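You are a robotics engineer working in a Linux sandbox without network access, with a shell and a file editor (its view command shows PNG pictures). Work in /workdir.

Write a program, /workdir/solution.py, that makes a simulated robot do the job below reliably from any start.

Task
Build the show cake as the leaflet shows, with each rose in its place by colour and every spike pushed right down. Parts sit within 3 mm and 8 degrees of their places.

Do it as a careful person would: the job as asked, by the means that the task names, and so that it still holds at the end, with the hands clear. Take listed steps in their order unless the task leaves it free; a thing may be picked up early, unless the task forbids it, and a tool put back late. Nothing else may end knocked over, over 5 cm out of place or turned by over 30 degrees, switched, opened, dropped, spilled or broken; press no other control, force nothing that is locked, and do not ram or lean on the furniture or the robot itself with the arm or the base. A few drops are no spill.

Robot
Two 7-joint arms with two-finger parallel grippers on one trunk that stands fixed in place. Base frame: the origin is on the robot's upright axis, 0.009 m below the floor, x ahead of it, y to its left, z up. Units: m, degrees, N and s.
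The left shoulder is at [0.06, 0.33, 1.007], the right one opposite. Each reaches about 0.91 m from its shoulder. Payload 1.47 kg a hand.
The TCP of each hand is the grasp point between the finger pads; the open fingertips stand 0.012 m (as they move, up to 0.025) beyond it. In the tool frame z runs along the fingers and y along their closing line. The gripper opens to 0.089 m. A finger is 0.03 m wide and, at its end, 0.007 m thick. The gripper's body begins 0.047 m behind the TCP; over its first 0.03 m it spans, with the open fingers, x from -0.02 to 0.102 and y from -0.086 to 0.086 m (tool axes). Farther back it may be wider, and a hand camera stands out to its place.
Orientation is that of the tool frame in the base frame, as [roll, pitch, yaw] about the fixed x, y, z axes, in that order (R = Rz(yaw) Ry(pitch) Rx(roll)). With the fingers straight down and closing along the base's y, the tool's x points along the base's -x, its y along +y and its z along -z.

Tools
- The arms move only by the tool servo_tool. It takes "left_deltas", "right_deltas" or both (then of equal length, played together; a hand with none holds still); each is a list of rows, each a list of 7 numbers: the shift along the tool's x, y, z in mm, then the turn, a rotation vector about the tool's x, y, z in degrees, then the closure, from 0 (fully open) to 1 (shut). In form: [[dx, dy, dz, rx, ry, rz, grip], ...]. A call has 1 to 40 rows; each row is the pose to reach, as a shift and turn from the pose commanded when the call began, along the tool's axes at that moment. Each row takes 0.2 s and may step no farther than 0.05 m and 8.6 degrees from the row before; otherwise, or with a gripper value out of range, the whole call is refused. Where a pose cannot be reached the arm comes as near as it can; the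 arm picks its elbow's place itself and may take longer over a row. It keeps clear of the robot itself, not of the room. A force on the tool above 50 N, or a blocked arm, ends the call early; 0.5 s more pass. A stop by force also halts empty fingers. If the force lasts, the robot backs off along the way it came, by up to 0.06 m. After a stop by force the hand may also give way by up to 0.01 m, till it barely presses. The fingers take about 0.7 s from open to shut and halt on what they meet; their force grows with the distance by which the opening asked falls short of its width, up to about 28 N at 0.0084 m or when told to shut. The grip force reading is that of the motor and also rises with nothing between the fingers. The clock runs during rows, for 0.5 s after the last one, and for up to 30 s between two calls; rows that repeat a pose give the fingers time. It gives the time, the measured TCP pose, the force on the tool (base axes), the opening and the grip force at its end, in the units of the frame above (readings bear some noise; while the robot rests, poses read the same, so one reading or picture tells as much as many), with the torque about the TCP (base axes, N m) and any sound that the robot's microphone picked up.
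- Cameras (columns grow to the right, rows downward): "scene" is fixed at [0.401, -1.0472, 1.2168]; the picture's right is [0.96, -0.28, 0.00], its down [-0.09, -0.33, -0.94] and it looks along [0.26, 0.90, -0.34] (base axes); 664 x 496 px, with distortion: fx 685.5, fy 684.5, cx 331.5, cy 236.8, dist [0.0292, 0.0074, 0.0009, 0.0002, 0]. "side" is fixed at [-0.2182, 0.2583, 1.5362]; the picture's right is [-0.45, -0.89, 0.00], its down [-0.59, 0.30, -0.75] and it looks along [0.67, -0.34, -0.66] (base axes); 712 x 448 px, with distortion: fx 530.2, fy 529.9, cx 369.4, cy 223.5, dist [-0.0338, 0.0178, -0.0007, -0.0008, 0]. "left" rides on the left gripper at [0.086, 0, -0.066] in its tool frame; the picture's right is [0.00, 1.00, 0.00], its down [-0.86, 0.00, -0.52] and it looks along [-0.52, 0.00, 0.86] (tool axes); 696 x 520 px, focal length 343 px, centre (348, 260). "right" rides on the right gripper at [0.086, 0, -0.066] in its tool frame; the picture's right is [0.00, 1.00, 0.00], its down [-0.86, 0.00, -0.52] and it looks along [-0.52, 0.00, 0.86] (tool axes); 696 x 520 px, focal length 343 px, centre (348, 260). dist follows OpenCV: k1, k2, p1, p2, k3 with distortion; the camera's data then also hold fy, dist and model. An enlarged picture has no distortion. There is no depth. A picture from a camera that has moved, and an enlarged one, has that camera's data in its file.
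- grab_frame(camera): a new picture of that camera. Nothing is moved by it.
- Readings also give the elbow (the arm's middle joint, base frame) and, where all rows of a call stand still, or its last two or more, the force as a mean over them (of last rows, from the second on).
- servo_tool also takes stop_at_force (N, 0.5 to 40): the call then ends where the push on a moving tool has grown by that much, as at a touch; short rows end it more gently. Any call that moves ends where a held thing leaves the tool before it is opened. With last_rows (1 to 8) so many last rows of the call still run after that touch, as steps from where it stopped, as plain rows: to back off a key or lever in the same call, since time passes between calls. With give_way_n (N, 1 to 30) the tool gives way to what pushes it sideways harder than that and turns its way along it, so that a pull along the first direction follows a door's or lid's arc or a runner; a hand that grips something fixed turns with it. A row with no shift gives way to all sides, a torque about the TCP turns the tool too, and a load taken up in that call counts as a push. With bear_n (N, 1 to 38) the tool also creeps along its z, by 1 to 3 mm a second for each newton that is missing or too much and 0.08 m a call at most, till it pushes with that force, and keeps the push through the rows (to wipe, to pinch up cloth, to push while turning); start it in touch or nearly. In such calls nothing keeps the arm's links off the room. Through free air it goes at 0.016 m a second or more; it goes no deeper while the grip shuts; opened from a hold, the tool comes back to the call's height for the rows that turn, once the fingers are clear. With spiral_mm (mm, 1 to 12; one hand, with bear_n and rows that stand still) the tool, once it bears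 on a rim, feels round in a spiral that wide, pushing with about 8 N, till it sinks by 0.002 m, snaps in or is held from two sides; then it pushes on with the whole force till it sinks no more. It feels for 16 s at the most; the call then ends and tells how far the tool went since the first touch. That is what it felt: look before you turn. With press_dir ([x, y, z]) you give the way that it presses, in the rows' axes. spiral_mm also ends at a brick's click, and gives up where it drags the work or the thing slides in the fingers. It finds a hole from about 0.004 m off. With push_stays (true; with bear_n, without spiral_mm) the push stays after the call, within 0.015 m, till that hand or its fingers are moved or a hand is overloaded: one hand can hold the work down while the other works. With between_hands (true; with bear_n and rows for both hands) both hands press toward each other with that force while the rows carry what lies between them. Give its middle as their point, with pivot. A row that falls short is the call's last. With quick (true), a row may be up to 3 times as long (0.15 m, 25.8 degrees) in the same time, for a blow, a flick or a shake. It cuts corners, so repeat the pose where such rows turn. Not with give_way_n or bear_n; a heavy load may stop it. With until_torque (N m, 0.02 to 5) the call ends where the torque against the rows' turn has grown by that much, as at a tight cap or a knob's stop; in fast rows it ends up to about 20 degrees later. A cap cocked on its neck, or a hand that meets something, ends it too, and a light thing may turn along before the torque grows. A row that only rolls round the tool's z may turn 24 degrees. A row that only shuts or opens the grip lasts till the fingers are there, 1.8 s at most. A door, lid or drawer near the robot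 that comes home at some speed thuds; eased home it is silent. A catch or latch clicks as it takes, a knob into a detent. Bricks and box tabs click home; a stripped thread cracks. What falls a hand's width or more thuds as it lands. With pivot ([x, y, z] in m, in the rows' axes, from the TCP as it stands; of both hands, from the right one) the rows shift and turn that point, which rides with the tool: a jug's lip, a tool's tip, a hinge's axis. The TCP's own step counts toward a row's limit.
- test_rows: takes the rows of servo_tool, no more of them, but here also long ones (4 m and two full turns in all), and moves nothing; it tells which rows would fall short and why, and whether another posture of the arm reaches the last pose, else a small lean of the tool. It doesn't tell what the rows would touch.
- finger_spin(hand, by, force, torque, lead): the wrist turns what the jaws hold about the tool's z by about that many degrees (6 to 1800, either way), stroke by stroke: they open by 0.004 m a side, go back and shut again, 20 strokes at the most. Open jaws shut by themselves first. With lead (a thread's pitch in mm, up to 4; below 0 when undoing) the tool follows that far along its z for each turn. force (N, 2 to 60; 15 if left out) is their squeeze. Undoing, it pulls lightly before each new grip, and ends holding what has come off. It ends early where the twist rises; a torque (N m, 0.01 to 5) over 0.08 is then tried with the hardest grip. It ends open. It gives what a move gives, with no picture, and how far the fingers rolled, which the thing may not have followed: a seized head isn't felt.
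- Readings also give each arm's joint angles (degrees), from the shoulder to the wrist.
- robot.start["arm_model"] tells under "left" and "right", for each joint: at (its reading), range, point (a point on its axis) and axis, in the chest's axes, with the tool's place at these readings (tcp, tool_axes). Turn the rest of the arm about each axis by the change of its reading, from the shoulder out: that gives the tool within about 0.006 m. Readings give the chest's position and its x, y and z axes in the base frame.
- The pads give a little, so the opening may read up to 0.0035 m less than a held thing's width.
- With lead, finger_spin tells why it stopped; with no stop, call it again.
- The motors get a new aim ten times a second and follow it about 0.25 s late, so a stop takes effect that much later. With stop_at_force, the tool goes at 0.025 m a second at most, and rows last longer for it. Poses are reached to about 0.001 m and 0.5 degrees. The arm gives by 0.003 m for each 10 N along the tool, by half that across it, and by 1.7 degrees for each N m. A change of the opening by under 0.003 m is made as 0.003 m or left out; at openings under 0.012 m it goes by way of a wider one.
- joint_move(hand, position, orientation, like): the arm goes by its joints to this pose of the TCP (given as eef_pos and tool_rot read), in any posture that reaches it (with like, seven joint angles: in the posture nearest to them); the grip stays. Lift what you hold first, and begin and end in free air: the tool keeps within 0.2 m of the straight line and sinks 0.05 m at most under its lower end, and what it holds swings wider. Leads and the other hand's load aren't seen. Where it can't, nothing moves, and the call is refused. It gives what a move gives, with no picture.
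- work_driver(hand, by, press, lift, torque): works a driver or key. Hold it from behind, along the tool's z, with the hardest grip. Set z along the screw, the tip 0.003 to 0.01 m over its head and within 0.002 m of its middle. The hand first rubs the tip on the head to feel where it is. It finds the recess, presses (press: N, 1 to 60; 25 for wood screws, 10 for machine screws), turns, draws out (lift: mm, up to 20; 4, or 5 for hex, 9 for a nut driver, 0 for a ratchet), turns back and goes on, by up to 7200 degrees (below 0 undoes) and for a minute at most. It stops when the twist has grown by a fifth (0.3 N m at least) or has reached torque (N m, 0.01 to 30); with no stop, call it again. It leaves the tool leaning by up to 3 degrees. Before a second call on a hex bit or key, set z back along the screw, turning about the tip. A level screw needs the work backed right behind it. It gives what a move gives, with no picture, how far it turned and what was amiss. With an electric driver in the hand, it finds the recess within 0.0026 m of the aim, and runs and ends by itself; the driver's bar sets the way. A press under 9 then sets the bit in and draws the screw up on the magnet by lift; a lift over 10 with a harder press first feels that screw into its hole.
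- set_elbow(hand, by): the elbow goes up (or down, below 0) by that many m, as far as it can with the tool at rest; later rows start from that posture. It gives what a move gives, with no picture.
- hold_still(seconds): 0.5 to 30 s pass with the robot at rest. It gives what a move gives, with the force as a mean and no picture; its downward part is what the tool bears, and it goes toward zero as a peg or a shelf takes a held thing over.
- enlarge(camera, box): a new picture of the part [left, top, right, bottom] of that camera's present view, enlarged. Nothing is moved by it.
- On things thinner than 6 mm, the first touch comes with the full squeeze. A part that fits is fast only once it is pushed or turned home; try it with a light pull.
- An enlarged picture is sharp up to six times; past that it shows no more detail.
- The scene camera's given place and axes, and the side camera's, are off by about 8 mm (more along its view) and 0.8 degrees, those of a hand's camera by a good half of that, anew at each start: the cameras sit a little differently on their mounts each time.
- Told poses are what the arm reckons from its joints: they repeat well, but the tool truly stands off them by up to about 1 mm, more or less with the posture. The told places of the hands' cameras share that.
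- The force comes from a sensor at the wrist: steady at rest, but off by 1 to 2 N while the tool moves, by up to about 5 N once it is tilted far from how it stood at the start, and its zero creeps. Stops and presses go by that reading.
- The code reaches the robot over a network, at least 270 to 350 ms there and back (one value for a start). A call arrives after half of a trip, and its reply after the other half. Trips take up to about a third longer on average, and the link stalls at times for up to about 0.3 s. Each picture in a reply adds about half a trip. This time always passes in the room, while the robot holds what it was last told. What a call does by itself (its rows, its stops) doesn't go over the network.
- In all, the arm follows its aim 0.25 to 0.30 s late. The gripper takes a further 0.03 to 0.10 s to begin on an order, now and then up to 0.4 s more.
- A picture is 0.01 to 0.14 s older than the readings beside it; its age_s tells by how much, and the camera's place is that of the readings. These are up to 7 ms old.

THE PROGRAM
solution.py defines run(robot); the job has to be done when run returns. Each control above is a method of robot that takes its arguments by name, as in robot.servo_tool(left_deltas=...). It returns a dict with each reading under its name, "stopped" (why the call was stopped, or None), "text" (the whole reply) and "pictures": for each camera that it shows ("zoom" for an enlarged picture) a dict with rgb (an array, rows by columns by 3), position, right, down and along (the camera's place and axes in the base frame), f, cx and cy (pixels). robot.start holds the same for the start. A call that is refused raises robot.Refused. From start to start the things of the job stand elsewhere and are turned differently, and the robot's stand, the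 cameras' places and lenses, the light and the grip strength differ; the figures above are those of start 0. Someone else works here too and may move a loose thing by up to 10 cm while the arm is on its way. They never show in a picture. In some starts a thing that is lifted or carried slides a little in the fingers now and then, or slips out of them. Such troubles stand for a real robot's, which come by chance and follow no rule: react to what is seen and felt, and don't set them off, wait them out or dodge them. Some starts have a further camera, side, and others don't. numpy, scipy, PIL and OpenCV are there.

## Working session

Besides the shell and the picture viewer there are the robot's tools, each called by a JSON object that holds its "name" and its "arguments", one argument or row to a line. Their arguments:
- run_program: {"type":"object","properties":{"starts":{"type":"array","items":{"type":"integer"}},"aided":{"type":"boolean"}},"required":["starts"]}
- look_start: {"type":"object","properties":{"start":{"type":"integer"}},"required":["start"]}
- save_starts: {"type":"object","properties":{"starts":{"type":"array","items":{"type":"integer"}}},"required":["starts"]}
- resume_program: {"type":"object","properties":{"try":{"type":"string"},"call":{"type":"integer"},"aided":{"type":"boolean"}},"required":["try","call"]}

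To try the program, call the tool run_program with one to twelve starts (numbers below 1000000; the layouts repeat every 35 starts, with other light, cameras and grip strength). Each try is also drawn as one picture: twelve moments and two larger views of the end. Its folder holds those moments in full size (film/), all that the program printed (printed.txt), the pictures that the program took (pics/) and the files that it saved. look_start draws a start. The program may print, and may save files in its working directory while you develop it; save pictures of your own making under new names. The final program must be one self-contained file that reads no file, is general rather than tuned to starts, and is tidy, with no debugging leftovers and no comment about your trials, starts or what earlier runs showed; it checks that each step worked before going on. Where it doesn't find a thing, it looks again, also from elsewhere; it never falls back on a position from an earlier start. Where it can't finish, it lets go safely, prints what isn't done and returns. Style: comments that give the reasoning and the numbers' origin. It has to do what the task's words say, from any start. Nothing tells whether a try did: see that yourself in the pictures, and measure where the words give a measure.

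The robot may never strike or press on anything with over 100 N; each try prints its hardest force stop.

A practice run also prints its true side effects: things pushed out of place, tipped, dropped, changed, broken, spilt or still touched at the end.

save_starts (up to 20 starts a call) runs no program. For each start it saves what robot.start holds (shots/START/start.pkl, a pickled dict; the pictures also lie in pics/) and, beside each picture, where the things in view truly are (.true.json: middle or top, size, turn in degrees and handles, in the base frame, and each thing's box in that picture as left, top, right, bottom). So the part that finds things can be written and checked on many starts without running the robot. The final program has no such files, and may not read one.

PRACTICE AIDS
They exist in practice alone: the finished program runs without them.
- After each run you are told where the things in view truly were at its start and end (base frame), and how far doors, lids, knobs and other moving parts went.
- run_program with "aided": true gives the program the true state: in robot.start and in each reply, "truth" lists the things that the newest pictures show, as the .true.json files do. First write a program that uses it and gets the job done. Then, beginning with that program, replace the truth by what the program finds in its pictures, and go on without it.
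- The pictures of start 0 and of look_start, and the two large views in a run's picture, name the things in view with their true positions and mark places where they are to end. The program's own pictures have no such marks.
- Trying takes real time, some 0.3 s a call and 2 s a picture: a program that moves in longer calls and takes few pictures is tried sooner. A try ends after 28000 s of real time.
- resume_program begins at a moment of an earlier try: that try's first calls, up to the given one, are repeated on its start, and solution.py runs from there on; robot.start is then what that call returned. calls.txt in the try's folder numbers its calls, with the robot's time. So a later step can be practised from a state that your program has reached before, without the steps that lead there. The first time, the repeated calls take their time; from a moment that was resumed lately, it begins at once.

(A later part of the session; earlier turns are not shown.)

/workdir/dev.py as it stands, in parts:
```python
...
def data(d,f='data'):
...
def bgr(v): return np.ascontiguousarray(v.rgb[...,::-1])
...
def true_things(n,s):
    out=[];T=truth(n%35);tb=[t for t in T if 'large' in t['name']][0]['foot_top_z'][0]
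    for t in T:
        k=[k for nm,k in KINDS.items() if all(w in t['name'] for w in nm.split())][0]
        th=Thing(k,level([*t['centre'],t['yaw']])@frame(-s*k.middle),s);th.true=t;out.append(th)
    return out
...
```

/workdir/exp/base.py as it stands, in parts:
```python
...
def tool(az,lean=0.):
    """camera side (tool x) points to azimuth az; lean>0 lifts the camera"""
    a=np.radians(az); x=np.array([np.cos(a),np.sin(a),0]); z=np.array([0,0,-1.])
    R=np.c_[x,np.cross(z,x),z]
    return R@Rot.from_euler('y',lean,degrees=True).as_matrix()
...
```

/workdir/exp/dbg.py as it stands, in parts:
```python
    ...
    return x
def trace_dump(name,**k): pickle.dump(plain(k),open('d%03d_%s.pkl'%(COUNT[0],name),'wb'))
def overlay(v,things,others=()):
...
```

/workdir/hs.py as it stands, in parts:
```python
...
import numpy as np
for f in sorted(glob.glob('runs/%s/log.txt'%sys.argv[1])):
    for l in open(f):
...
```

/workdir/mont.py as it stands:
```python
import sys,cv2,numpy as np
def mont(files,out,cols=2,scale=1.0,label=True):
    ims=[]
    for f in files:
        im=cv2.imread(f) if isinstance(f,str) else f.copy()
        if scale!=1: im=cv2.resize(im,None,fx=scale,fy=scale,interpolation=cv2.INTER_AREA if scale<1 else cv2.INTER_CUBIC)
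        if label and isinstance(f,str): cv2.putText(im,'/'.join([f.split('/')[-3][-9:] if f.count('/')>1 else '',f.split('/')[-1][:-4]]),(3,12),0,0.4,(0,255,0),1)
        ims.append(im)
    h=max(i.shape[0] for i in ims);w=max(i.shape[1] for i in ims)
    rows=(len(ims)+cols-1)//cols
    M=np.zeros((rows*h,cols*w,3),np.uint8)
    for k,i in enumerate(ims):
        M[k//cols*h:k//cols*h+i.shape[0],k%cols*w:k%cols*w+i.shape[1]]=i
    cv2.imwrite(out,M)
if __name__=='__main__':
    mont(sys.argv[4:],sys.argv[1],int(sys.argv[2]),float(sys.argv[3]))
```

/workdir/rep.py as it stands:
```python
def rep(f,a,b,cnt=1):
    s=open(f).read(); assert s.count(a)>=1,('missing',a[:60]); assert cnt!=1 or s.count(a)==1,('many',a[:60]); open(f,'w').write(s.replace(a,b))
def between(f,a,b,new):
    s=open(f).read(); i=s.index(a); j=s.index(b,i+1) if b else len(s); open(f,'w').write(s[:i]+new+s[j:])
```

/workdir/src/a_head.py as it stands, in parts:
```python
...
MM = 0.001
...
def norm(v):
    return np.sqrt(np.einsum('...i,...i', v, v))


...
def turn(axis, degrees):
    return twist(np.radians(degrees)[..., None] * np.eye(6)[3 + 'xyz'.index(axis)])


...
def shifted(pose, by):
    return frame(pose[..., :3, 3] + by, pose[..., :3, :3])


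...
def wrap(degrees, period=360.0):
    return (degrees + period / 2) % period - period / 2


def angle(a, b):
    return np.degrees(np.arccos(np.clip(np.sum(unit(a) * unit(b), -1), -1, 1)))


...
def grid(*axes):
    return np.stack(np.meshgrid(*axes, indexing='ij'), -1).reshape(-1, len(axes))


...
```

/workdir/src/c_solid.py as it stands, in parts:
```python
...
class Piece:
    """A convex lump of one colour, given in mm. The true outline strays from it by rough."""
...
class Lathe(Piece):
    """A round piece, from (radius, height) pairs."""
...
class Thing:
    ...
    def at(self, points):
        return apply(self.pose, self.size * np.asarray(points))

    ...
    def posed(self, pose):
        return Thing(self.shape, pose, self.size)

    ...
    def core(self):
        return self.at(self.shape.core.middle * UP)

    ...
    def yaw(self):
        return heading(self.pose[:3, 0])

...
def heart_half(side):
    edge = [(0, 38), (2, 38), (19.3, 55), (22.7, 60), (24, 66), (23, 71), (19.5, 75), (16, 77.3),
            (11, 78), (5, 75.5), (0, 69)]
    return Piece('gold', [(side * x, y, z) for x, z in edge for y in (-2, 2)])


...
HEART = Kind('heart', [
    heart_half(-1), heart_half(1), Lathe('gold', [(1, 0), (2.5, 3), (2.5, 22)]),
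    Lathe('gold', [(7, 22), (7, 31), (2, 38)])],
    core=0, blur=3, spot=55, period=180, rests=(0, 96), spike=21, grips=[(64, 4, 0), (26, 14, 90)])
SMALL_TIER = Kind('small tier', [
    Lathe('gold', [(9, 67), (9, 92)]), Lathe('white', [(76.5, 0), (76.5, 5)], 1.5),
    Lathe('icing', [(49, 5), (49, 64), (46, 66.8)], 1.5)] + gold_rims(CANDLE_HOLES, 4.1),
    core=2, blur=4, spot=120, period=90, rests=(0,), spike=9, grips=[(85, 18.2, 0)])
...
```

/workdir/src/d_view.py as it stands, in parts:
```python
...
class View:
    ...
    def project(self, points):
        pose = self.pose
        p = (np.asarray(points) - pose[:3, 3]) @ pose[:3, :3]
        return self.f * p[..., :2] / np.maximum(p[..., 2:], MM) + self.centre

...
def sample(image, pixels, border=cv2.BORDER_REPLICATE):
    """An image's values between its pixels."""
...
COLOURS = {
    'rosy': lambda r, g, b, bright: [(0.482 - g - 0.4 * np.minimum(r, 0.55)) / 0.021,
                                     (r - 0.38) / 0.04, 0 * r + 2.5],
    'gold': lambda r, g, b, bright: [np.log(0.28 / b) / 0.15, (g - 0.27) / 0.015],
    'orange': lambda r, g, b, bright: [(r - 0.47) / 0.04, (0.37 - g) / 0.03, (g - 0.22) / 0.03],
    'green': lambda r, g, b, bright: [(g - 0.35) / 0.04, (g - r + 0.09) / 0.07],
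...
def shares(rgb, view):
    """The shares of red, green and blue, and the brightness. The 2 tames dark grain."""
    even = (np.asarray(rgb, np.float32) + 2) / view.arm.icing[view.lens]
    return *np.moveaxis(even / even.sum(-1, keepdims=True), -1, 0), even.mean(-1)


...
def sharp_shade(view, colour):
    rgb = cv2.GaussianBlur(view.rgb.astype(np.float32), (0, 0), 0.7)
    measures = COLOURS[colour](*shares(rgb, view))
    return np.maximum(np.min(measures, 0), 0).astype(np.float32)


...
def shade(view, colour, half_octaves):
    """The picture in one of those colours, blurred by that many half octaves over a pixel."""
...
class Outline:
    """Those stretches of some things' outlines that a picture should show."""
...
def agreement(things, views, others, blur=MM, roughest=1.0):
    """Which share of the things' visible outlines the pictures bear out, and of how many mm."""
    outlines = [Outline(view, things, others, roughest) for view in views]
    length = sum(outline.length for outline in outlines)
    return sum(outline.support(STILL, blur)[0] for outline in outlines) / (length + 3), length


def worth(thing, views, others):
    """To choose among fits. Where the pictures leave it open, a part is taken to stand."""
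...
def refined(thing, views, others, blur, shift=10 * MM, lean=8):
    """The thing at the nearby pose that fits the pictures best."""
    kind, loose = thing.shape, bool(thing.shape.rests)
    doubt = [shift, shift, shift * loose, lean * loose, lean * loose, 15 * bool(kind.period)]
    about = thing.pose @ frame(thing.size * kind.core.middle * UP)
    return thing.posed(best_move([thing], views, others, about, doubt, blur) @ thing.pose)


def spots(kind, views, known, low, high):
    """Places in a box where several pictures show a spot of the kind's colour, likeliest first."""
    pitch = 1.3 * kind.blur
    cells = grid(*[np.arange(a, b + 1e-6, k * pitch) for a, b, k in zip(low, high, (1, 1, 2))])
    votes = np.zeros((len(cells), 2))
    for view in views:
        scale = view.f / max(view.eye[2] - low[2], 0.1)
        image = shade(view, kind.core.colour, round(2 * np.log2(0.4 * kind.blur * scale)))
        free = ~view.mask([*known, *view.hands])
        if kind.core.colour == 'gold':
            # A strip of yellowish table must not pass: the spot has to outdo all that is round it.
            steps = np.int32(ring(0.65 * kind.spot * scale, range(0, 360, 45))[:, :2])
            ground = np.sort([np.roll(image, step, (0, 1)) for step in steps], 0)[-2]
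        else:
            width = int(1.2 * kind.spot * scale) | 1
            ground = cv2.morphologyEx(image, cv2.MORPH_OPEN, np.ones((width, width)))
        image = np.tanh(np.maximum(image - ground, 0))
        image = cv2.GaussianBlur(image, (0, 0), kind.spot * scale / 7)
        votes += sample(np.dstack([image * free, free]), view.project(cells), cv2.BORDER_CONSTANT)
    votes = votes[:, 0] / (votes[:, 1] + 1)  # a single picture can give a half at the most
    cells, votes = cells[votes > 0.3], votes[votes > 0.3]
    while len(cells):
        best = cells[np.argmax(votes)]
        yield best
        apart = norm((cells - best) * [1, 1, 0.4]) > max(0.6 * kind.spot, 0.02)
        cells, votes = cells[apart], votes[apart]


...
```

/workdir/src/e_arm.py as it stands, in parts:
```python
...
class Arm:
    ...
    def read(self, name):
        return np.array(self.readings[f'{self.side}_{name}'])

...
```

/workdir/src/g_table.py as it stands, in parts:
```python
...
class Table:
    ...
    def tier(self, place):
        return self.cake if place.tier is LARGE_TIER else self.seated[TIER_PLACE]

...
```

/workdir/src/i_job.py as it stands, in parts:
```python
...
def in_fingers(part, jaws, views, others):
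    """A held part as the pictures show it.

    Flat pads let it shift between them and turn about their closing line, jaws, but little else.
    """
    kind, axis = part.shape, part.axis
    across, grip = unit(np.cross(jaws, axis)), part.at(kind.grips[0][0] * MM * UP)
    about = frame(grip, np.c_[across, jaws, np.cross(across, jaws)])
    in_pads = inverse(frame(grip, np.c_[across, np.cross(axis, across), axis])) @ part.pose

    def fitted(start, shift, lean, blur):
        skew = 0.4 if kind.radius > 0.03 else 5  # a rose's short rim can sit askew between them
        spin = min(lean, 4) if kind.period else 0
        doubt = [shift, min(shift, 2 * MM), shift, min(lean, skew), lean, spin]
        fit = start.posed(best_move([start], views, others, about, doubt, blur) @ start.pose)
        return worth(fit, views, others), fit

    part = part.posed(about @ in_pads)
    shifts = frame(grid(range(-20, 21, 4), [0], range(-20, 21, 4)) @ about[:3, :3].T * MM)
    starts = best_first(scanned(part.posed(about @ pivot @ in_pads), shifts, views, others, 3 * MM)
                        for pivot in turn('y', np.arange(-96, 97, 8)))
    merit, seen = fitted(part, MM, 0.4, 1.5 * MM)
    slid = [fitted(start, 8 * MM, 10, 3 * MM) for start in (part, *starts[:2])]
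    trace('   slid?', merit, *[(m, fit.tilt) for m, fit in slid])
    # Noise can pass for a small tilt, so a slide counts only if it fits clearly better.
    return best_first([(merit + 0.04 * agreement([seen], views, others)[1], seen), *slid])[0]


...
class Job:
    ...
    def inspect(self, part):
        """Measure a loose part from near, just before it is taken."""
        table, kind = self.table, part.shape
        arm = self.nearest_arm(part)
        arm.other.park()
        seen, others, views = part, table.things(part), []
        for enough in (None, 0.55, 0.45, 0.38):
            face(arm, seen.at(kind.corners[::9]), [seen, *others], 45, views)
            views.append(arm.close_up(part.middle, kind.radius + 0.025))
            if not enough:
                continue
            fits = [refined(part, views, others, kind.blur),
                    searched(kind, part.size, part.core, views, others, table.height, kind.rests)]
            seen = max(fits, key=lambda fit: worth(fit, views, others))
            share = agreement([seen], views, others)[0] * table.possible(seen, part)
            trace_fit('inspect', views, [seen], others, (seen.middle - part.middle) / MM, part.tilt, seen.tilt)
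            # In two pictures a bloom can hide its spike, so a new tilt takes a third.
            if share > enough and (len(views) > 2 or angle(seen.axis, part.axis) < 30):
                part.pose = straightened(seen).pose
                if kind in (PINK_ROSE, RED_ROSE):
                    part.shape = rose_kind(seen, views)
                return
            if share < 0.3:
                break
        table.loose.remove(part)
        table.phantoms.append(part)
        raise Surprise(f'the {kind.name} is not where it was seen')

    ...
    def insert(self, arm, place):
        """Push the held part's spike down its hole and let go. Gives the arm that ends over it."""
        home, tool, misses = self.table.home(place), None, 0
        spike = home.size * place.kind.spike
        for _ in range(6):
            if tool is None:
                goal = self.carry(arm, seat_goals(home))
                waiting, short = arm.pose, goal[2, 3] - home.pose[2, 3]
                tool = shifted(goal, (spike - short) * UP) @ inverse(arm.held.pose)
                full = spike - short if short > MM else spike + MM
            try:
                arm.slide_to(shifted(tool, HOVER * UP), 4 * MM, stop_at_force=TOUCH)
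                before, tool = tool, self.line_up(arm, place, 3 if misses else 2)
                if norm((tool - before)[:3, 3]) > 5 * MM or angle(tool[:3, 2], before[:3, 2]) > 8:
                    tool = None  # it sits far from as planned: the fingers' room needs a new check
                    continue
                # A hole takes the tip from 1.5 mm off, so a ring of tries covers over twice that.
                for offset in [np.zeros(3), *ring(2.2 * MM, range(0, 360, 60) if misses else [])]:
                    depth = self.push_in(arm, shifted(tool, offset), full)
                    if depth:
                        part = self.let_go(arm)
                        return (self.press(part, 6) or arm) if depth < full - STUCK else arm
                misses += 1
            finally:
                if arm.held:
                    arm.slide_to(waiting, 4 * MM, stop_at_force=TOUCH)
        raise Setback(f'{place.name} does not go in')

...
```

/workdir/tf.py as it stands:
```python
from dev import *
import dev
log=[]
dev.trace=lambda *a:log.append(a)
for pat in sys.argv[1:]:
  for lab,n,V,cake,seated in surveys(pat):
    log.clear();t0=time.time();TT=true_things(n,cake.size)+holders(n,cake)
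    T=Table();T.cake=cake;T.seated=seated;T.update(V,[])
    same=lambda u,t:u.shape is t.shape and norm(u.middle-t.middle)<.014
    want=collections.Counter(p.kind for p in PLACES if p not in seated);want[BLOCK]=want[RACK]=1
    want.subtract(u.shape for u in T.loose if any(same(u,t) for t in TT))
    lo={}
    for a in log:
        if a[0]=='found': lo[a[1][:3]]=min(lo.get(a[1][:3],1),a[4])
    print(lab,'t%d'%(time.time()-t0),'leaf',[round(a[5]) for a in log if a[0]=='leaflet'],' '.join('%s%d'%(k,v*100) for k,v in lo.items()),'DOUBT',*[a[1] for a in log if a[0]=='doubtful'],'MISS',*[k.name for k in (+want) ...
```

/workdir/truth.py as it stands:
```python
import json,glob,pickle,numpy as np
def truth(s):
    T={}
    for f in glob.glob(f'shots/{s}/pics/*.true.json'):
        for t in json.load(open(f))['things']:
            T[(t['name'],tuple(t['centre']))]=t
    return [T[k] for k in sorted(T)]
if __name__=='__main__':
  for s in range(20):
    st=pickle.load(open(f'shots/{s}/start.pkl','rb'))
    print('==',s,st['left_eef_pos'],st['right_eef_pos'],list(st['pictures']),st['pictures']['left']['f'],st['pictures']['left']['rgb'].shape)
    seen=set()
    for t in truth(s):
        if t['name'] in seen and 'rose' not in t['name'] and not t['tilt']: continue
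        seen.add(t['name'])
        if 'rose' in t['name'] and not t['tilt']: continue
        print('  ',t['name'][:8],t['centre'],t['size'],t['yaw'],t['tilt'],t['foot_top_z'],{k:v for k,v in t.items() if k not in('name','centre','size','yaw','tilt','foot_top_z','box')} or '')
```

```bash
cd /workdir && cat > t4.py <<'E'
from dev import *
rows=[]
fs=[('030_start111','d384_inspect'),('030_start111','d754_inspect'),('030_start115','d726_inspect')]
V=[(v,D) for r,f in fs for D in [data('runs/'+r,f)] for v in D['views'][:2]]
g=lambda x:cv2.cvtColor(np.uint8(np.clip(x,0,255)),cv2.COLOR_GRAY2BGR)
rs=lambda im:cv2.resize(im,(300,224),interpolation=cv2.INTER_AREA)
for v,D in V: print(v.arm.icing)
cv2.imwrite('v/a.jpg',np.vstack([np.hstack([rs(bgr(v)) for v,D in V]),np.hstack([rs(g(sharp_shade(v,'gold')*25)) for v,D in V])]))
E
python3 t4.py; ls runs/030_start115/o387* runs/030_start115/o712*; python3 mont.py v/b.jpg 4 0.6 runs/030_start115/o387*  runs/030_start115/o712*
```

```text
{'zoom': array([161.148, 168.505, 165.059], dtype=float32), 'wide': array([186.203, 190.899, 190.846], dtype=float32)}
{'zoom': array([161.148, 168.505, 165.059], dtype=float32), 'wide': array([186.203, 190.899, 190.846], dtype=float32)}
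{'zoom': array([161.148, 168.505, 165.059], dtype=float32), 'wide': array([186.203, 190.899, 190.846], dtype=float32)}
{'zoom': array([161.148, 168.505, 165.059], dtype=float32), 'wide': array([186.203, 190.899, 190.846], dtype=float32)}
{'zoom': array([142.758, 148.212, 151.47 ], dtype=float32), 'wide': array([138.662, 154.896, 160.405], dtype=float32)}
{'zoom': array([142.758, 148.212, 151.47 ], dtype=float32), 'wide': array([138.662, 154.896, 160.405], dtype=float32)}
runs/030_start115/o387_held0.jpg
runs/030_start115/o387_held1.jpg
runs/030_start115/o387_held2.jpg
runs/030_start115/o387_held3.jpg
runs/030_start115/o387_held4.jpg
runs/030_start115/o712_held0.jpg
runs/030_start115/o712_held1.jpg
runs/030_start115/o712_held2.jpg
```

View /workdir/v/a.jpg

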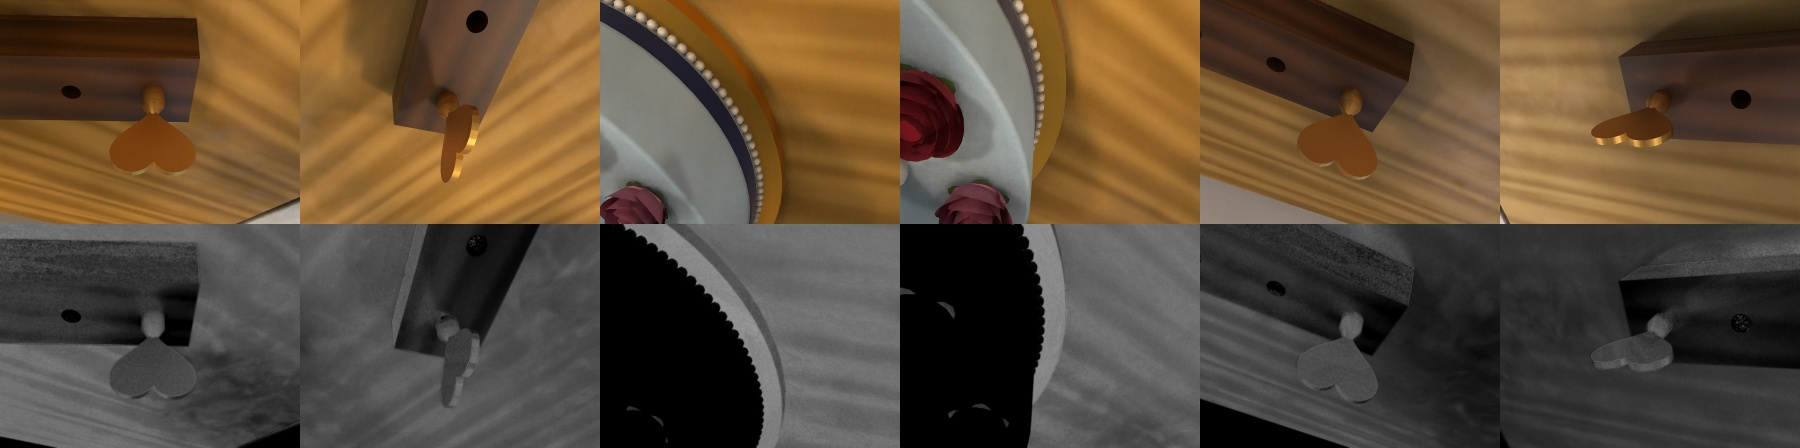

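View /workdir/v/b.jpg

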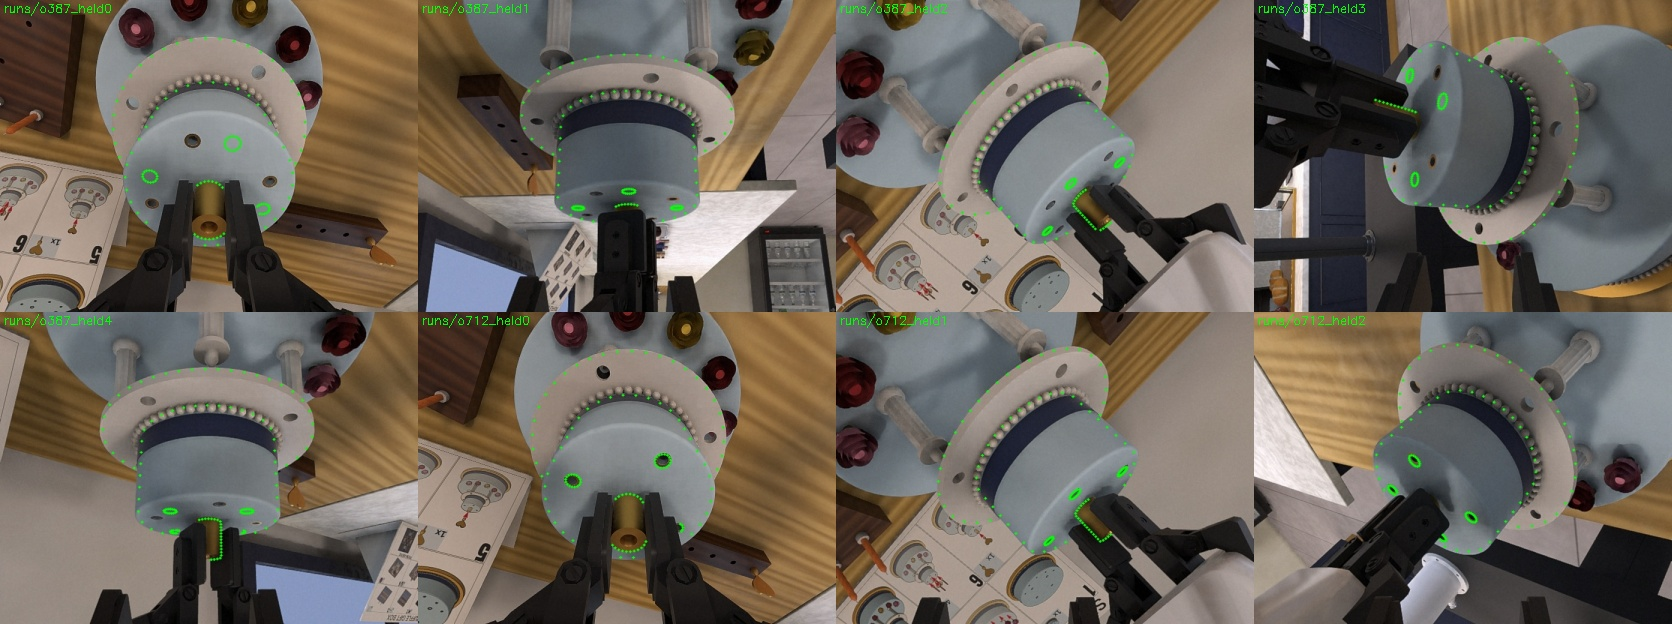

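```bash
cd /workdir && cat > t4.py <<'E'
from dev import *
out=[]
for d in sorted(glob.glob('runs/0[123]*')):
    if int(d[5:8])<14: continue
    L=open(d+'/log.txt').read() if os.path.exists(d+'/log.txt') else ''
    import re
    for name in('inspect','held','check'):
        m=re.search(name+r' @(\d+) heart',L)
        if not m: continue
        D=data(d,'d%03d_%s'%(int(m[1]),name));t=D['things'][0];V=D['views']
        if 'start111' in d and name=='inspect':
            t=[x for x in true_things(111,t.size) if x.shape is HEART][0]
            COLOURS['gold'],keep=(lambda r,g,b,br:[np.log(.28/b)/.15,np.log(r/g)/.15]),COLOURS['gold']
            t=refined(t,V,D['others'],3*MM);print(t.middle,agreement([t],V,D['others']));COLOURS['gold']=keep;sharp_shade.cache_clear();shade.cache_clear()
        I,O=[],[]
        for v in V:
            o=Outline(v,[t],D['others']);im=cv2.GaussianBlur(v.rgb.astype(np.float32),(0,0),max(.5*MM*o.scale,.7))
            for c,r,p,n,l in o.groups:
                uv=v.project(p);k=1.5*MM*o.scale
                I.append((sample(im,uv-k*n)+2)/v.arm.icing[v.lens]);O.append((sample(im,uv+k*n)+2)/v.arm.icing[v.lens])
        out.append((d[5:],name,np.concatenate(I),np.concatenate(O)))
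pickle.dump(out,open('v/heart.pkl','wb'))
im=np.full((700,1400,3),255,np.uint8)
for d,name,I,O in out:
    if name!='inspect': continue
    for X,c in((O,(255,120,0)),(I,(0,0,255))):
        if '111' in d: c=(0,160,0) if X is O else (0,0,0)
        l=np.log(X)
        for a,b,e in zip(l[:,0]-l[:,1],l[:,1]-l[:,2],l[:,1]):
            cv2.circle(im,(int(50+a*550),int(650-b*480)),1+('111' in d),c,-1);cv2.circle(im,(int(750+a*550),int(50-e*220)),1+('111' in d),c,-1)
for k in np.arange(0,1.3,.2):
    for x0 in(50,750): cv2.putText(im,'%.1f'%k,(int(x0+k*550),690),0,.5,0)
    cv2.putText(im,'%.1f'%k,(0,int(650-k*480)),0,.5,0);cv2.putText(im,'%.1f'%(-2*k),(700,int(50+2*k*220)),0,.5,0)
cv2.imwrite('v/a.png',im)
E
timeout 550 python3 t4.py
```

```text
[0.599 0.355 0.771] (np.float64(0.7009698848617154), np.float64(316.0714712898093))
```

View /workdir/v/a.png

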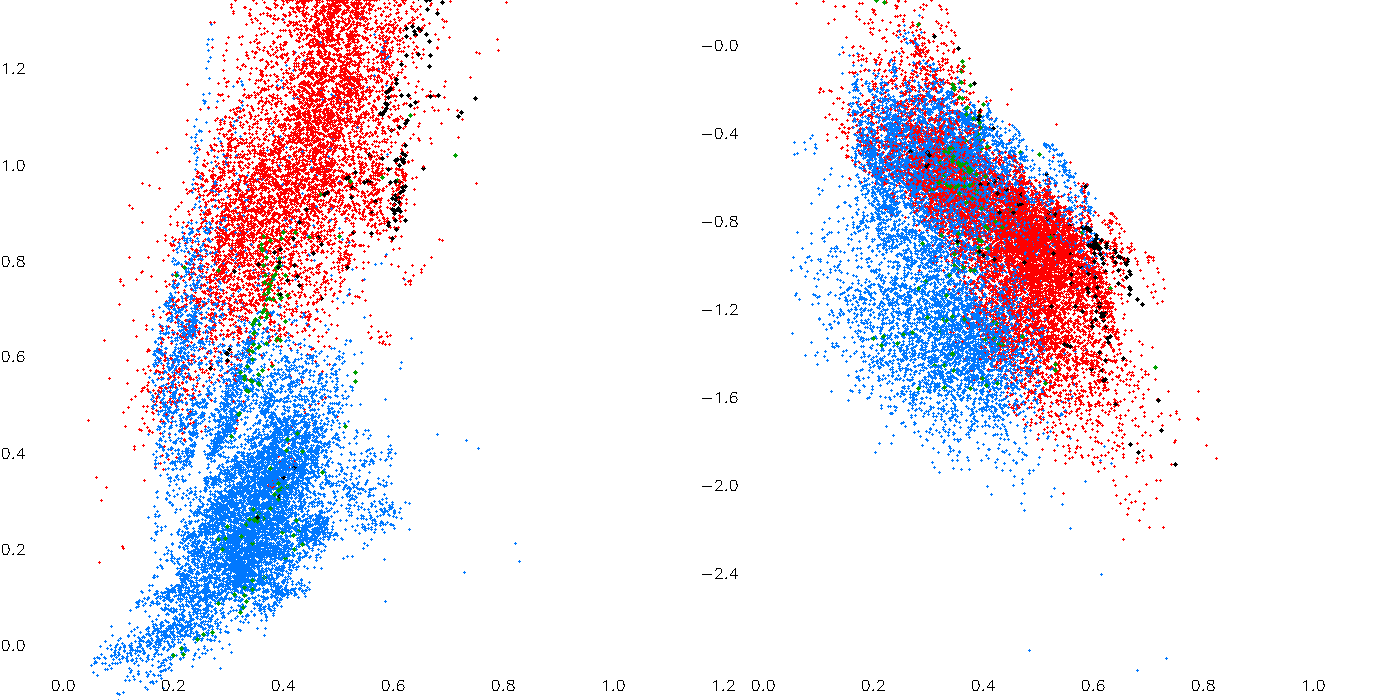

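```bash
cd /workdir && cat > t5.py <<'E'
import pickle,numpy as np
D=pickle.load(open('v/heart.pkl','rb'))
def sh(X): s=X/X.sum(1,keepdims=True);return (*s.T,X.mean(1))
L=np.log
C={'old':lambda r,g,b,br:[L(.28/b)/.15,(g-.27)/.015],
'min':lambda r,g,b,br:[L(.28/b)/.15,L(r/g)/.1],
'min2':lambda r,g,b,br:[L(.28/b)/.15,L(r/g)/.07],
'min3':lambda r,g,b,br:[L(g/b)/.15,L(r/g)/.07],
'min4':lambda r,g,b,br:[L(g/b)/.15,L(r/g)/.09],
'min5':lambda r,g,b,br:[L(g/b)/.15,(L(r/g)+.15)/.11],
'min6':lambda r,g,b,br:[L(g/b)/.15,(r-.35)/.04],
'min7':lambda r,g,b,br:[L(g/b)/.15,(r-.37)/.03],
'min8':lambda r,g,b,br:[L(g/b)/.15,(r-.39)/.025],
'min9':lambda r,g,b,br:[L(g/b)/.15-1,(r-.39)/.03],
'rb':lambda r,g,b,br:[L(r/b)/.2],
'r':lambda r,g,b,br:[(r-.37)/.03],
'prod':lambda r,g,b,br:[np.sqrt(np.maximum(L(r/g),0)*np.maximum(L(g/b),0))/.11],
}
for k,f in C.items():
    m=lambda X:np.maximum(np.min(f(*sh(X)),0),0)
    print('%5s'%k,end='')
    for name in('inspect','held','check'):
        S=sorted((np.tanh(m(I)-m(O)).mean(),d) for d,n,I,O in D if n==name)
        print(' |',name,np.percentile([s for s,_ in S],[0,3,10,50]).round(2),S[0][1][9:],end='')
    print()
E
python3 t5.py
```

```text
  old | inspect [0.11 0.63 0.8  0.96] 111 | held [0.75 0.79 0.87 0.96] 76 | check [0.64 0.73 0.8  0.91] 1172
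  min | inspect [0.62 0.81 0.87 0.95] 1086 | held [0.71 0.78 0.84 0.95] 1094 | check [0.59 0.68 0.77 0.86] 1094
 min2 | inspect [0.59 0.82 0.91 0.98] 1086 | held [0.76 0.83 0.88 0.96] 76 | check [0.7  0.77 0.8  0.9 ] 71
 min3 | inspect [0.64 0.79 0.86 0.96] 1086 | held [0.77 0.8  0.87 0.96] 76 | check [0.72 0.76 0.79 0.9 ] 107
 min4 | inspect [0.57 0.7  0.78 0.92] 1124 | held [0.6  0.74 0.82 0.94] 1094 | check [0.47 0.6  0.68 0.83] 1094
 min5 | inspect [0.61 0.8  0.84 0.95] 1086 | held [0.75 0.78 0.83 0.95] 1094 | check [0.65 0.67 0.75 0.87] 13
 min6 | inspect [0.59 0.79 0.82 0.92] 1086 | held [0.64 0.72 0.83 0.95] 79 | check [0.52 0.68 0.73 0.86] 1094
 min7 | inspect [0.61 0.81 0.87 0.95] 1086 | held [0.72 0.79 0.87 0.96] 1094 | check [0.64 0.73 0.78 0.9 ] 1094
 min8 | inspect [0.62 0.8  0.87 0.96] 1086 | held [0.72 0.8  0.87 0.96] 1094 | check [0.63 0.74 0.79 0.9 ] 1094
 min9 | inspect [0.61 0.82 0.89 0.96] 1086 | held [0.78 0.82 0.86 0.96] 1094 | check [0.7  0.73 0.78 0.9 ] 1094
   rb | inspect [0.6  0.83 0.91 0.97] 1086 | held [0.79 0.8  0.87 0.96] 76 | check [0.68 0.72 0.8  0.92] 1086
    r | inspect [0.6  0.72 0.79 0.9 ] 1086 | held [0.57 0.65 0.83 0.94] 70 | check [0.51 0.67 0.72 0.84] 1094
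 prod | inspect [0.6  0.8  0.86 0.95] 1086 | held [0.72 0.79 0.86 0.96] 79 | check [0.63 0.72 0.78 0.88] 1094
```

```bash
cd /workdir && cat > e1.py <<'E'
from rep import *
f='src/c_solid.py'
rep(f,"return Piece('gold', [(side","return Piece('copper', [(side")
rep(f,"""heart_half(1), Lathe('gold', [(1, 0), (2.5, 3), (2.5, 22)]),
    Lathe('gold',""","""heart_half(1), Lathe('copper', [(1, 0), (2.5, 3), (2.5, 22)]),
    Lathe('copper',""")
f='src/d_view.py'
rep(f,"""    'orange': lambda""","""    'copper': lambda r, g, b, bright: [np.log(g / b) / 0.15 - 1, (r - 0.39) / 0.03],
    'orange': lambda""")
rep(f,"if kind.core.colour == 'gold':","if kind.core.colour in ('gold', 'copper'):")
E
python3 e1.py; cat > t4.py <<'E'
from dev import *
import re
L=np.log
C={'old':COLOURS['gold'],'min9':COLOURS['copper'],'min2':lambda r,g,b,br:[L(.28/b)/.15,L(r/g)/.07,(g-.24)/.01],'mix':lambda r,g,b,br:[L(g/b)/.13-1,L(r/g)/.07+.5]}
R=collections.defaultdict(list)
for d in sorted(glob.glob('runs/0[123]*')):
    if int(d[5:8]) not in(16,23,28,29,30): continue
    T=open(d+'/log.txt').read()
    for name,i in(('inspect',0),('held',0),('check',0),('check',-1)):
        m=re.findall(name+r' @(\d+) heart',T)
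        if not m: continue
        D=data(d,'d%03d_%s'%(int(m[i]),name));t=D['things'][0];V=D['views']
        if 'start111' in d and name=='inspect' and d.endswith('111'): t=[x for x in true_things(111,t.size) if x.shape is HEART][0]
        for k,f in C.items():
            COLOURS['copper']=f;sharp_shade.cache_clear();shade.cache_clear()
            u=refined(t,V,D['others'],1.5*MM,lean=3)
            R[name,i,k].append((agreement([u],V,D['others'])[0],norm(u.middle-t.middle)/MM,abs(wrap(u.yaw-t.yaw)),u.tilt,d[14:]))
for k,r in R.items():
    r.sort();a=np.array([x[:4] for x in r]);print(k,np.percentile(a[:,0],[0,5,20,50]).round(2),r[0][4],r[1][4],'move',np.percentile(a[:,1],[50,100]).round(1),'yaw',np.percentile(a[:,2],[50,100]).round(1),'tilt',np.percentile(a[:,3],[50,90,100]).round(1))
E
timeout 570 python3 t4.py
```

```text
('inspect', 0, 'old') [0.29 0.55 0.83 0.91] 111 1086 move [0.  2.2] yaw [0.1 9.1] tilt [0.6 1.3 9.2]
('inspect', 0, 'min9') [0.82 0.83 0.89 0.94] 111 43 move [0.3 1.9] yaw [0.3 5.2] tilt [0.9 3.  3.6]
('inspect', 0, 'min2') [0.82 0.87 0.92 0.96] 43 1086 move [0.1 2.4] yaw [0.3 4.2] tilt [0.9 2.1 3.7]
('inspect', 0, 'mix') [0.84 0.87 0.92 0.97] 43 1086 move [0.2 1.8] yaw [0.3 6. ] tilt [0.9 2.7 3.7]
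('held', 0, 'old') [0.73 0.78 0.87 0.94] 115 1056 move [0.1 1.1] yaw [0.5 3. ] tilt [0.5 1.6 3.8]
('held', 0, 'min9') [0.75 0.78 0.88 0.93] 115 79 move [0.1 0.7] yaw [0.5 3.1] tilt [0.5 1.5 3.7]
('held', 0, 'min2') [0.74 0.81 0.87 0.94] 115 79 move [0.2 1.1] yaw [0.6 3. ] tilt [0.6 1.5 4. ]
('held', 0, 'mix') [0.75 0.85 0.9  0.95] 115 1172 move [0.2 0.9] yaw [0.6 2.7] tilt [0.6 1.5 3.8]
('check', 0, 'old') [0.63 0.75 0.81 0.89] 1172 1086 move [0.1 1.3] yaw [0.1 0.4] tilt [1.2 2.  2.3]
('check', 0, 'min9') [0.66 0.72 0.78 0.87] 1094 1172 move [0.3 1.1] yaw [0.1 2.7] tilt [1.2 2.1 2.6]
('check', 0, 'min2') [0.73 0.75 0.82 0.88] 115 1086 move [0.3 1.5] yaw [0.2 1.7] tilt [1.3 2.2 2.4]
('check', 0, 'mix') [0.74 0.76 0.83 0.89] 107 1126 move [0.3 1.4] yaw [0.2 1.3] tilt [1.2 2.  2.2]
('check', -1, 'old') [0.45 0.62 0.67 0.78] 1086 71 move [0.1 0.6] yaw [0.1 2.3] tilt [1.4 2.8 3.8]
('check', -1, 'min9') [0.47 0.51 0.59 0.7 ] 107 37 move [0.5 3.3] yaw [0.5 5.3] tilt [2.  3.9 8.3]
('check', -1, 'min2') [0.47 0.49 0.59 0.7 ] 71 37 move [0.6 7.8] yaw [0.5 4.8] tilt [2.  3.7 8.9]
('check', -1, 'mix') [0.48 0.51 0.62 0.76] 107 1124 move [0.5 2.9] yaw [0.6 4.3] tilt [1.9 3.7 8. ]
```

```bash
cd /workdir && cat > t5.py <<'E'
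from dev import *
import re
for d in sorted(glob.glob('runs/0[23]*'))[::3]:
    if int(d[5:8]) not in(23,28,29,30): continue
    T=open(d+'/log.txt').read();print(d[5:],end=' ')
    for k in('candle','heart'):
        m=re.findall(r'inspect @(\d+) '+k,T)
        if not m: continue
        D=data(d,'d%03d_inspect'%int(m[0]));t=D['things'][0]
        P=t.at(grid([0],[0],range(30,70,2))*MM) if k=='candle' else t.at(grid([-10,0,10],[0],range(55,66,2))*MM)
        r,g,b,_=np.concatenate([shares(sample(v.rgb,v.project(P)),v) for v in D['views']],1)
        print(k,np.percentile(np.log(r/g),[10,90]).round(2),np.percentile(np.log(g/b),[10,90]).round(2),np.percentile(g,[10,90]).round(3),end=' ')
    print()
E
timeout 500 python3 t5.py
```

```text
023_start70 candle [0.68 0.73] [1.06 1.27] [0.297 0.302] heart [0.31 0.53] [0.98 1.81] [0.347 0.367] 
023_start82 candle [0.73 0.83] [0.91 1.13] [0.276 0.289] heart [0.54 0.61] [1.29 1.57] [0.327 0.336] 
023_start85 candle [0.68 0.76] [0.97 1.28] [0.29 0.3 ] heart [0.47 0.51] [1.24 1.56] [0.34  0.355] 
023_start88 candle [0.71 0.77] [1.09 1.34] [0.291 0.298] heart [0.55 0.62] [1.47 1.7 ] [0.326 0.339] 
028_start1094 candle [0.65 0.67] [0.7  0.76] [0.29  0.294] heart [0.48 0.51] [1.03 1.43] [0.333 0.348] 
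028_start1128 candle [0.65 0.69] [0.88 0.99] [0.297 0.301] heart [0.54 0.56] [1.23 1.33] [0.33  0.334] 
029_start107 candle [0.75 0.84] [0.86 1.08] [0.272 0.283] heart [0.48 0.52] [1.29 1.54] [0.339 0.353] 
029_start1124 candle [0.7  0.75] [1.07 1.33] [0.292 0.3  ] heart [0.47 0.51] [1.69 2.28] [0.355 0.366] 
029_start1173 candle [0.74 0.78] [0.89 0.98] [0.281 0.287] heart [0.37 0.57] [0.93 1.62] [0.336 0.352] 
029_start143 candle [0.72 0.79] [1.01 1.26] [0.284 0.295] heart [0.55 0.63] [1.28 1.69] [0.323 0.337] 
030_start107 candle [0.77 0.83] [0.95 1.04] [0.275 0.282] heart [0.44 0.5 ] [0.89 1.65] [0.331 0.357] 
030_start112 candle [0.76 0.8 ] [0.75 0.89] [0.273 0.279] heart [0.62 0.72] [0.83 1.57] [0.294 0.318] 
030_start116 candle [0.66 0.69] [0.76 0.81] [0.289 0.294] heart [0.5 0.6] [1.05 1.15] [0.318 0.336] 
```

```bash
cd /workdir && python3 - <<'E'
import re
s=open('t4.py').read()
s=re.sub(r"C=\{.*\n","C={'a':lambda r,g,b,br:[L(g/b)/.13-1,L(r/g)/.07+.5,(g-.28)/.004],'b':lambda r,g,b,br:[L(g/b)/.13-1,L(r/g)/.08,(g-.275)/.006],'c':lambda r,g,b,br:[L(g/b)/.13-1,L(r/g)/.08-1,(g-.275)/.007]}\n",s)
open('t4.py','w').write(s)
E
timeout 570 python3 t4.py
```

```text
('inspect', 0, 'a') [0.83 0.86 0.92 0.97] 1086 43 move [0.2 2. ] yaw [0.3 6. ] tilt [0.9 2.6 3.6]
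('inspect', 0, 'b') [0.72 0.84 0.9  0.94] 111 43 move [0.3 2. ] yaw [0.3 5.5] tilt [1.  2.7 3.5]
('inspect', 0, 'c') [0.65 0.78 0.85 0.89] 111 1094 move [0.3 2. ] yaw [0.4 5.3] tilt [1.3 3.2 3.7]
('held', 0, 'a') [0.75 0.85 0.89 0.95] 115 1172 move [0.2 0.6] yaw [0.6 2.7] tilt [0.5 1.5 3.8]
('held', 0, 'b') [0.75 0.81 0.86 0.94] 115 1094 move [0.2 0.7] yaw [0.6 3.1] tilt [0.5 1.7 3.6]
('held', 0, 'c') [0.61 0.72 0.82 0.9 ] 1094 1094 move [0.2 2.2] yaw [0.5 3.4] tilt [0.5 2.  5.8]
('check', 0, 'a') [0.74 0.76 0.83 0.9 ] 107 1126 move [0.3 1.5] yaw [0.2 1. ] tilt [1.2 2.  2.3]
('check', 0, 'b') [0.67 0.71 0.77 0.86] 1094 107 move [0.4 1.1] yaw [0.2 2.4] tilt [1.  1.9 2.1]
('check', 0, 'c') [0.43 0.6  0.71 0.8 ] 1094 84 move [0.4 1.1] yaw [0.2 2.3] tilt [0.9 1.8 2.4]
('check', -1, 'a') [0.52 0.59 0.68 0.78] 83 71 move [0.5 2. ] yaw [0.3 4.1] tilt [1.9 3.  3.6]
('check', -1, 'b') [0.48 0.56 0.61 0.74] 83 1124 move [0.5 1.9] yaw [0.4 4.9] tilt [1.9 3.3 4.3]
('check', -1, 'c') [0.39 0.45 0.56 0.7 ] 1124 83 move [0.6 2.1] yaw [0.4 8.1] tilt [1.9 3.5 5.1]
```

```bash
cd /workdir && cat > e1.py <<'E'
from rep import *
f='src/d_view.py'
rep(f,"""[np.log(g / b) / 0.15 - 1, (r - 0.39) / 0.03],""","""[np.log(g / b) / 0.13 - 1, np.log(r / g) / 0.07 + 0.5,
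                                       (g - 0.28) / 0.004],""")
rep(f,'''def spots(kind,''','''def spun(thing, views, others):
    """A small tier at its true yaw. Only its holes show that, too small to draw a fit from afar."""
    if thing.shape is not SMALL_TIER:
        return thing
    return max(map(thing.posed, thing.pose @ turn('z', np.arange(-44, 45, 4))),
               key=lambda tier: agreement([tier], views, others, 2 * MM, roughest=0)[0])


def spots(kind,''')
f='src/i_job.py'
rep(f,"""            seen = max(fits, key=lambda fit: worth(fit, views, others))
            share = agreement""","""            seen = spun(max(fits, key=lambda fit: worth(fit, views, others)), views, others)
            share = agreement""")
rep(f,"""    kind, axis = part.shape, part.axis
    across,""","""    kind, axis, part = part.shape, part.axis, spun(part, views, others)
    across,""")
rep(f,"""                if norm((tool - before)[:3, 3]) > 5 * MM or angle(tool[:3, 2], before[:3, 2]) > 8:
""","""                swing = angle(tool[:3, :3].T, before[:3, :3].T).max()
                if norm((tool - before)[:3, 3]) > 5 * MM or swing > 8:
""")
E
python3 e1.py; cat > t4.py <<'E'
from dev import *
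import re
R=[]
for d in sorted(glob.glob('runs/0[123]*')):
    if int(d[5:8]) not in(16,17,18,23,28,29,30): continue
    T=open(d+'/log.txt').read()
    for name in('inspect','held'):
      for m in re.findall(name+r' @(\d+) small tier.*?\[(.*?)\] (\S+)',T):
        D=data(d,'d%03d_%s'%(int(m[0]),name));t=D['things'][0];V=D['views'];off=np.array(m[1].split(),float)*MM
        s=t.posed(shifted(t.pose,-off)) if name=='held' else t
        u=spun(s,V,D['others']);dy=wrap(u.yaw-t.yaw)
        R.append(dy)
        if abs(dy)>1 or norm(off)>4*MM: print(d,name,m,round(dy),[agreement([x],V,D['others'],2*MM,0)[0].round(2) for x in (s,u,t)])
print(len(R))
E
timeout 570 python3 t4.py & timeout 570 python3 tf.py 030_start111 030_start115 '028_start1*' | cut -c1-200; wait
```

```text
runs/016_start35 inspect ('356', '-0.0 0.8 -4.7', '0.72') 0 [np.float64(0.95), np.float64(0.95), np.float64(0.95)]
runs/016_start37 held ('400', '-0.8 -1.3 -1.2', '0.18') 4 [np.float64(0.46), np.float64(0.48), np.float64(0.73)]
runs/016_start40 inspect ('368', '1.6 -0.2 -4.8', '0.70') 0 [np.float64(0.88), np.float64(0.88), np.float64(0.88)]
runs/016_start79 inspect ('391', '0.4 1.0 -5.9', '0.79') 0 [np.float64(0.93), np.float64(0.93), np.float64(0.93)]
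runs/016_start9 inspect ('378', '0.6 0.5 -4.0', '0.27') 0 [np.float64(0.97), np.float64(0.97), np.float64(0.97)]
runs/017_start44 inspect ('406', '0.1 -1.1 -4.4', '0.18') 0 [np.float64(0.95), np.float64(0.95), np.float64(0.95)]
runs/017_start47 held ('393', '0.1 1.0 -2.7', '2.71') 12 [np.float64(0.22), np.float64(0.29), np.float64(0.77)]
runs/017_start47 held ('418', '0.5 -1.2 -10.6', '1.34') 0 [np.float64(0.24), np.float64(0.24), np.float64(0.94)]
runs/017_start48 inspect ('402', '1.0 0.1 -4.7', '0.45') 0 [np.float64(0.91), np.float64(0.91), np.float64(0.91)]
runs/017_start76 inspect ('362', '0.4 2.3 -3.3', '0.55') 0 [np.float64(0.96), np.float64(0.96), np.float64(0.96)]
runs/017_start76 held ('385', '2.7 0.7 -1.9', '1.06') 4 [np.float64(0.31), np.float64(0.38), np.float64(0.73)]
runs/018_start72 inspect ('475', '-1.0 1.1 -4.1', '0.67') 0 [np.float64(0.98), np.float64(0.98), np.float64(0.98)]
runs/018_start72 held ('503', '-0.2 1.3 -2.5', '1.24') 4 [np.float64(0.37), np.float64(0.37), np.float64(0.69)]
runs/018_start75 inspect ('432', '-0.0 0.5 -4.2', '0.33') 0 [np.float64(0.95), np.float64(0.95), np.float64(0.95)]
runs/023_start70 inspect ('350', '0.1 0.7 -4.0', '0.11') 0 [np.float64(0.92), np.float64(0.92), np.float64(0.92)]
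runs/023_start83 inspect ('377', '1.7 0.2 -4.0', '0.13') 0 [np.float64(0.91), np.float64(0.91), np.float64(0.91)]
runs/023_start88 inspect ('370', '1.0 0.4 -4.0', '0.43') 0 [np.float64(0.97), np.float64(0.97), np.float64(0.97)]
runs/028_start1056 inspect ('398', '-3.6 1.6 -3.5', '0.19') 0 [np.float64(0.95), np.float64(0.95), np.float64(0.95)]
runs/028_start1094 held ('457', '2.9 0.9 -5.1', '1.23') 16 [np.float64(0.07), np.float64(0.2), np.float64(0.78)]
runs/028_start1128 inspect ('421', '-1.6 0.7 -3.7', '1.18') 0 [np.float64(0.93), np.float64(0.93), np.float64(0.93)]
runs/028_start1172 held ('494', '-2.6 -0.8 -0.8', '1.16') 4 [np.float64(0.54), np.float64(0.55), np.float64(0.88)]
runs/029_start107 held ('387', '-0.5 -1.4 -2.7', '0.35') 16 [np.float64(-0.01), np.float64(0.18), np.float64(0.77)]
runs/029_start1136 inspect ('364', '1.4 -0.8 -5.2', '0.69') 0 [np.float64(0.95), np.float64(0.95), np.float64(0.95)]
runs/030_start110 inspect ('366', '0.9 -0.1 -3.9', '0.60') 0 [np.float64(0.92), np.float64(0.92), np.float64(0.92)]
runs/030_start115 inspect ('360', '57.5 28.4 -1.2', '0.29') 32 [np.float64(0.48), np.float64(0.87), np.float64(0.48)]
runs/030_start115 held ('387', '0.3 -0.3 -0.3', '0.86') 32 [np.float64(0.33), np.float64(0.71), np.float64(0.34)]
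runs/030_start115 held ('412', '0.6 0.3 -0.2', '0.82') 36 [np.float64(0.3), np.float64(0.74), np.float64(0.31)]
runs/030_start115 held ('471', '0.7 0.7 0.2', '0.61') 36 [np.float64(0.26), np.float64(0.77), np.float64(0.25)]
runs/030_start115 held ('527', '-0.3 0.3 0.1', '0.83') 36 [np.float64(0.29), np.float64(0.78), np.float64(0.27)]
runs/030_start115 held ('583', '0.4 0.3 -0.2', '0.47') 36 [np.float64(0.29), np.float64(0.74), np.float64(0.29)]
runs/030_start115 held ('639', '0.2 0.4 -0.0', '0.53') 40 [np.float64(0.39), np.float64(0.77), np.float64(0.38)]
144
030_start111/d072 t13 leaf [43] sma83 can57 red90 pin79 pil83 hea83 yel91 DOUBT MISS EXTRA
030_start111/d418 t4 leaf [66] can60 rac95 hea96 DOUBT MISS EXTRA
030_start111/d452 t4 leaf [89] can53 rac86 hea90 DOUBT MISS EXTRA
030_start111/d491 t11 leaf [] can59 rac87 hea87 DOUBT MISS EXTRA
030_start111/d533 t4 leaf [48] can53 hea76 DOUBT MISS EXTRA
030_start111/d567 t4 leaf [49] can58 rac87 hea92 DOUBT MISS EXTRA
030_start111/d606 t4 leaf [65] can59 rac96 hea96 DOUBT MISS EXTRA
030_start111/d652 t4 leaf [68] can53 rac88 hea91 DOUBT MISS EXTRA
030_start111/d686 t9 leaf [] can55 rac88 hea88 DOUBT MISS EXTRA
030_start111/d725 t11 leaf [70] can56 hea85 DOUBT MISS EXTRA
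030_start115/d072 t11 leaf [46] sma81 can61 pin84 red89 pil84 hea97 yel97 DOUBT MISS EXTRA
028_start1056/d071 t11 leaf [23] sma75 can68 red78 pin75 pil83 hea93 yel97 DOUBT MISS EXTRA
028_start1086/d071 t11 leaf [42] sma75 can61 red90 pin85 pil81 hea83 yel91 DOUBT MISS EXTRA
028_start1094/d073 t11 leaf [49] sma71 can57 pin76 red59 pil86 hea97 yel84 DOUBT MISS EXTRA
028_start1094/d428 t8 leaf [39] sma74 can63 hea91 DOUBT MISS EXTRA
028_start1099/d073 t13 leaf [70] sma81 can51 pin76 red72 pil78 hea98 yel81 DOUBT MISS EXTRA
028_start1126/d071 t12 leaf [28] sma80 can58 pin77 red86 pil86 hea87 yel95 DOUBT MISS EXTRA
028_start1128/d071 t12 leaf [44] sma68 can59 pin79 red72 pil73 hea90 yel94 DOUBT MISS EXTRA
028_start1128/d114 t11 leaf [28] sma71 can63 pin65 red80 pil74 hea91 yel93 DOUBT MISS pink rose EXTRA ('pink rose', array([ 0.779, -0.338,  0.753]))
028_start1172/d077 t32 leaf [67] sma79 can52 red57 pin84 pil82 hea96 DOUBT pink rose yellow rose MISS yellow rose EXTRA ('yellow rose', array([0.626, 0.122, 0.724]))
028_start1172/d264 t11 leaf [42] sma80 can62 pil76 hea91 yel66 DOUBT MISS EXTRA
```

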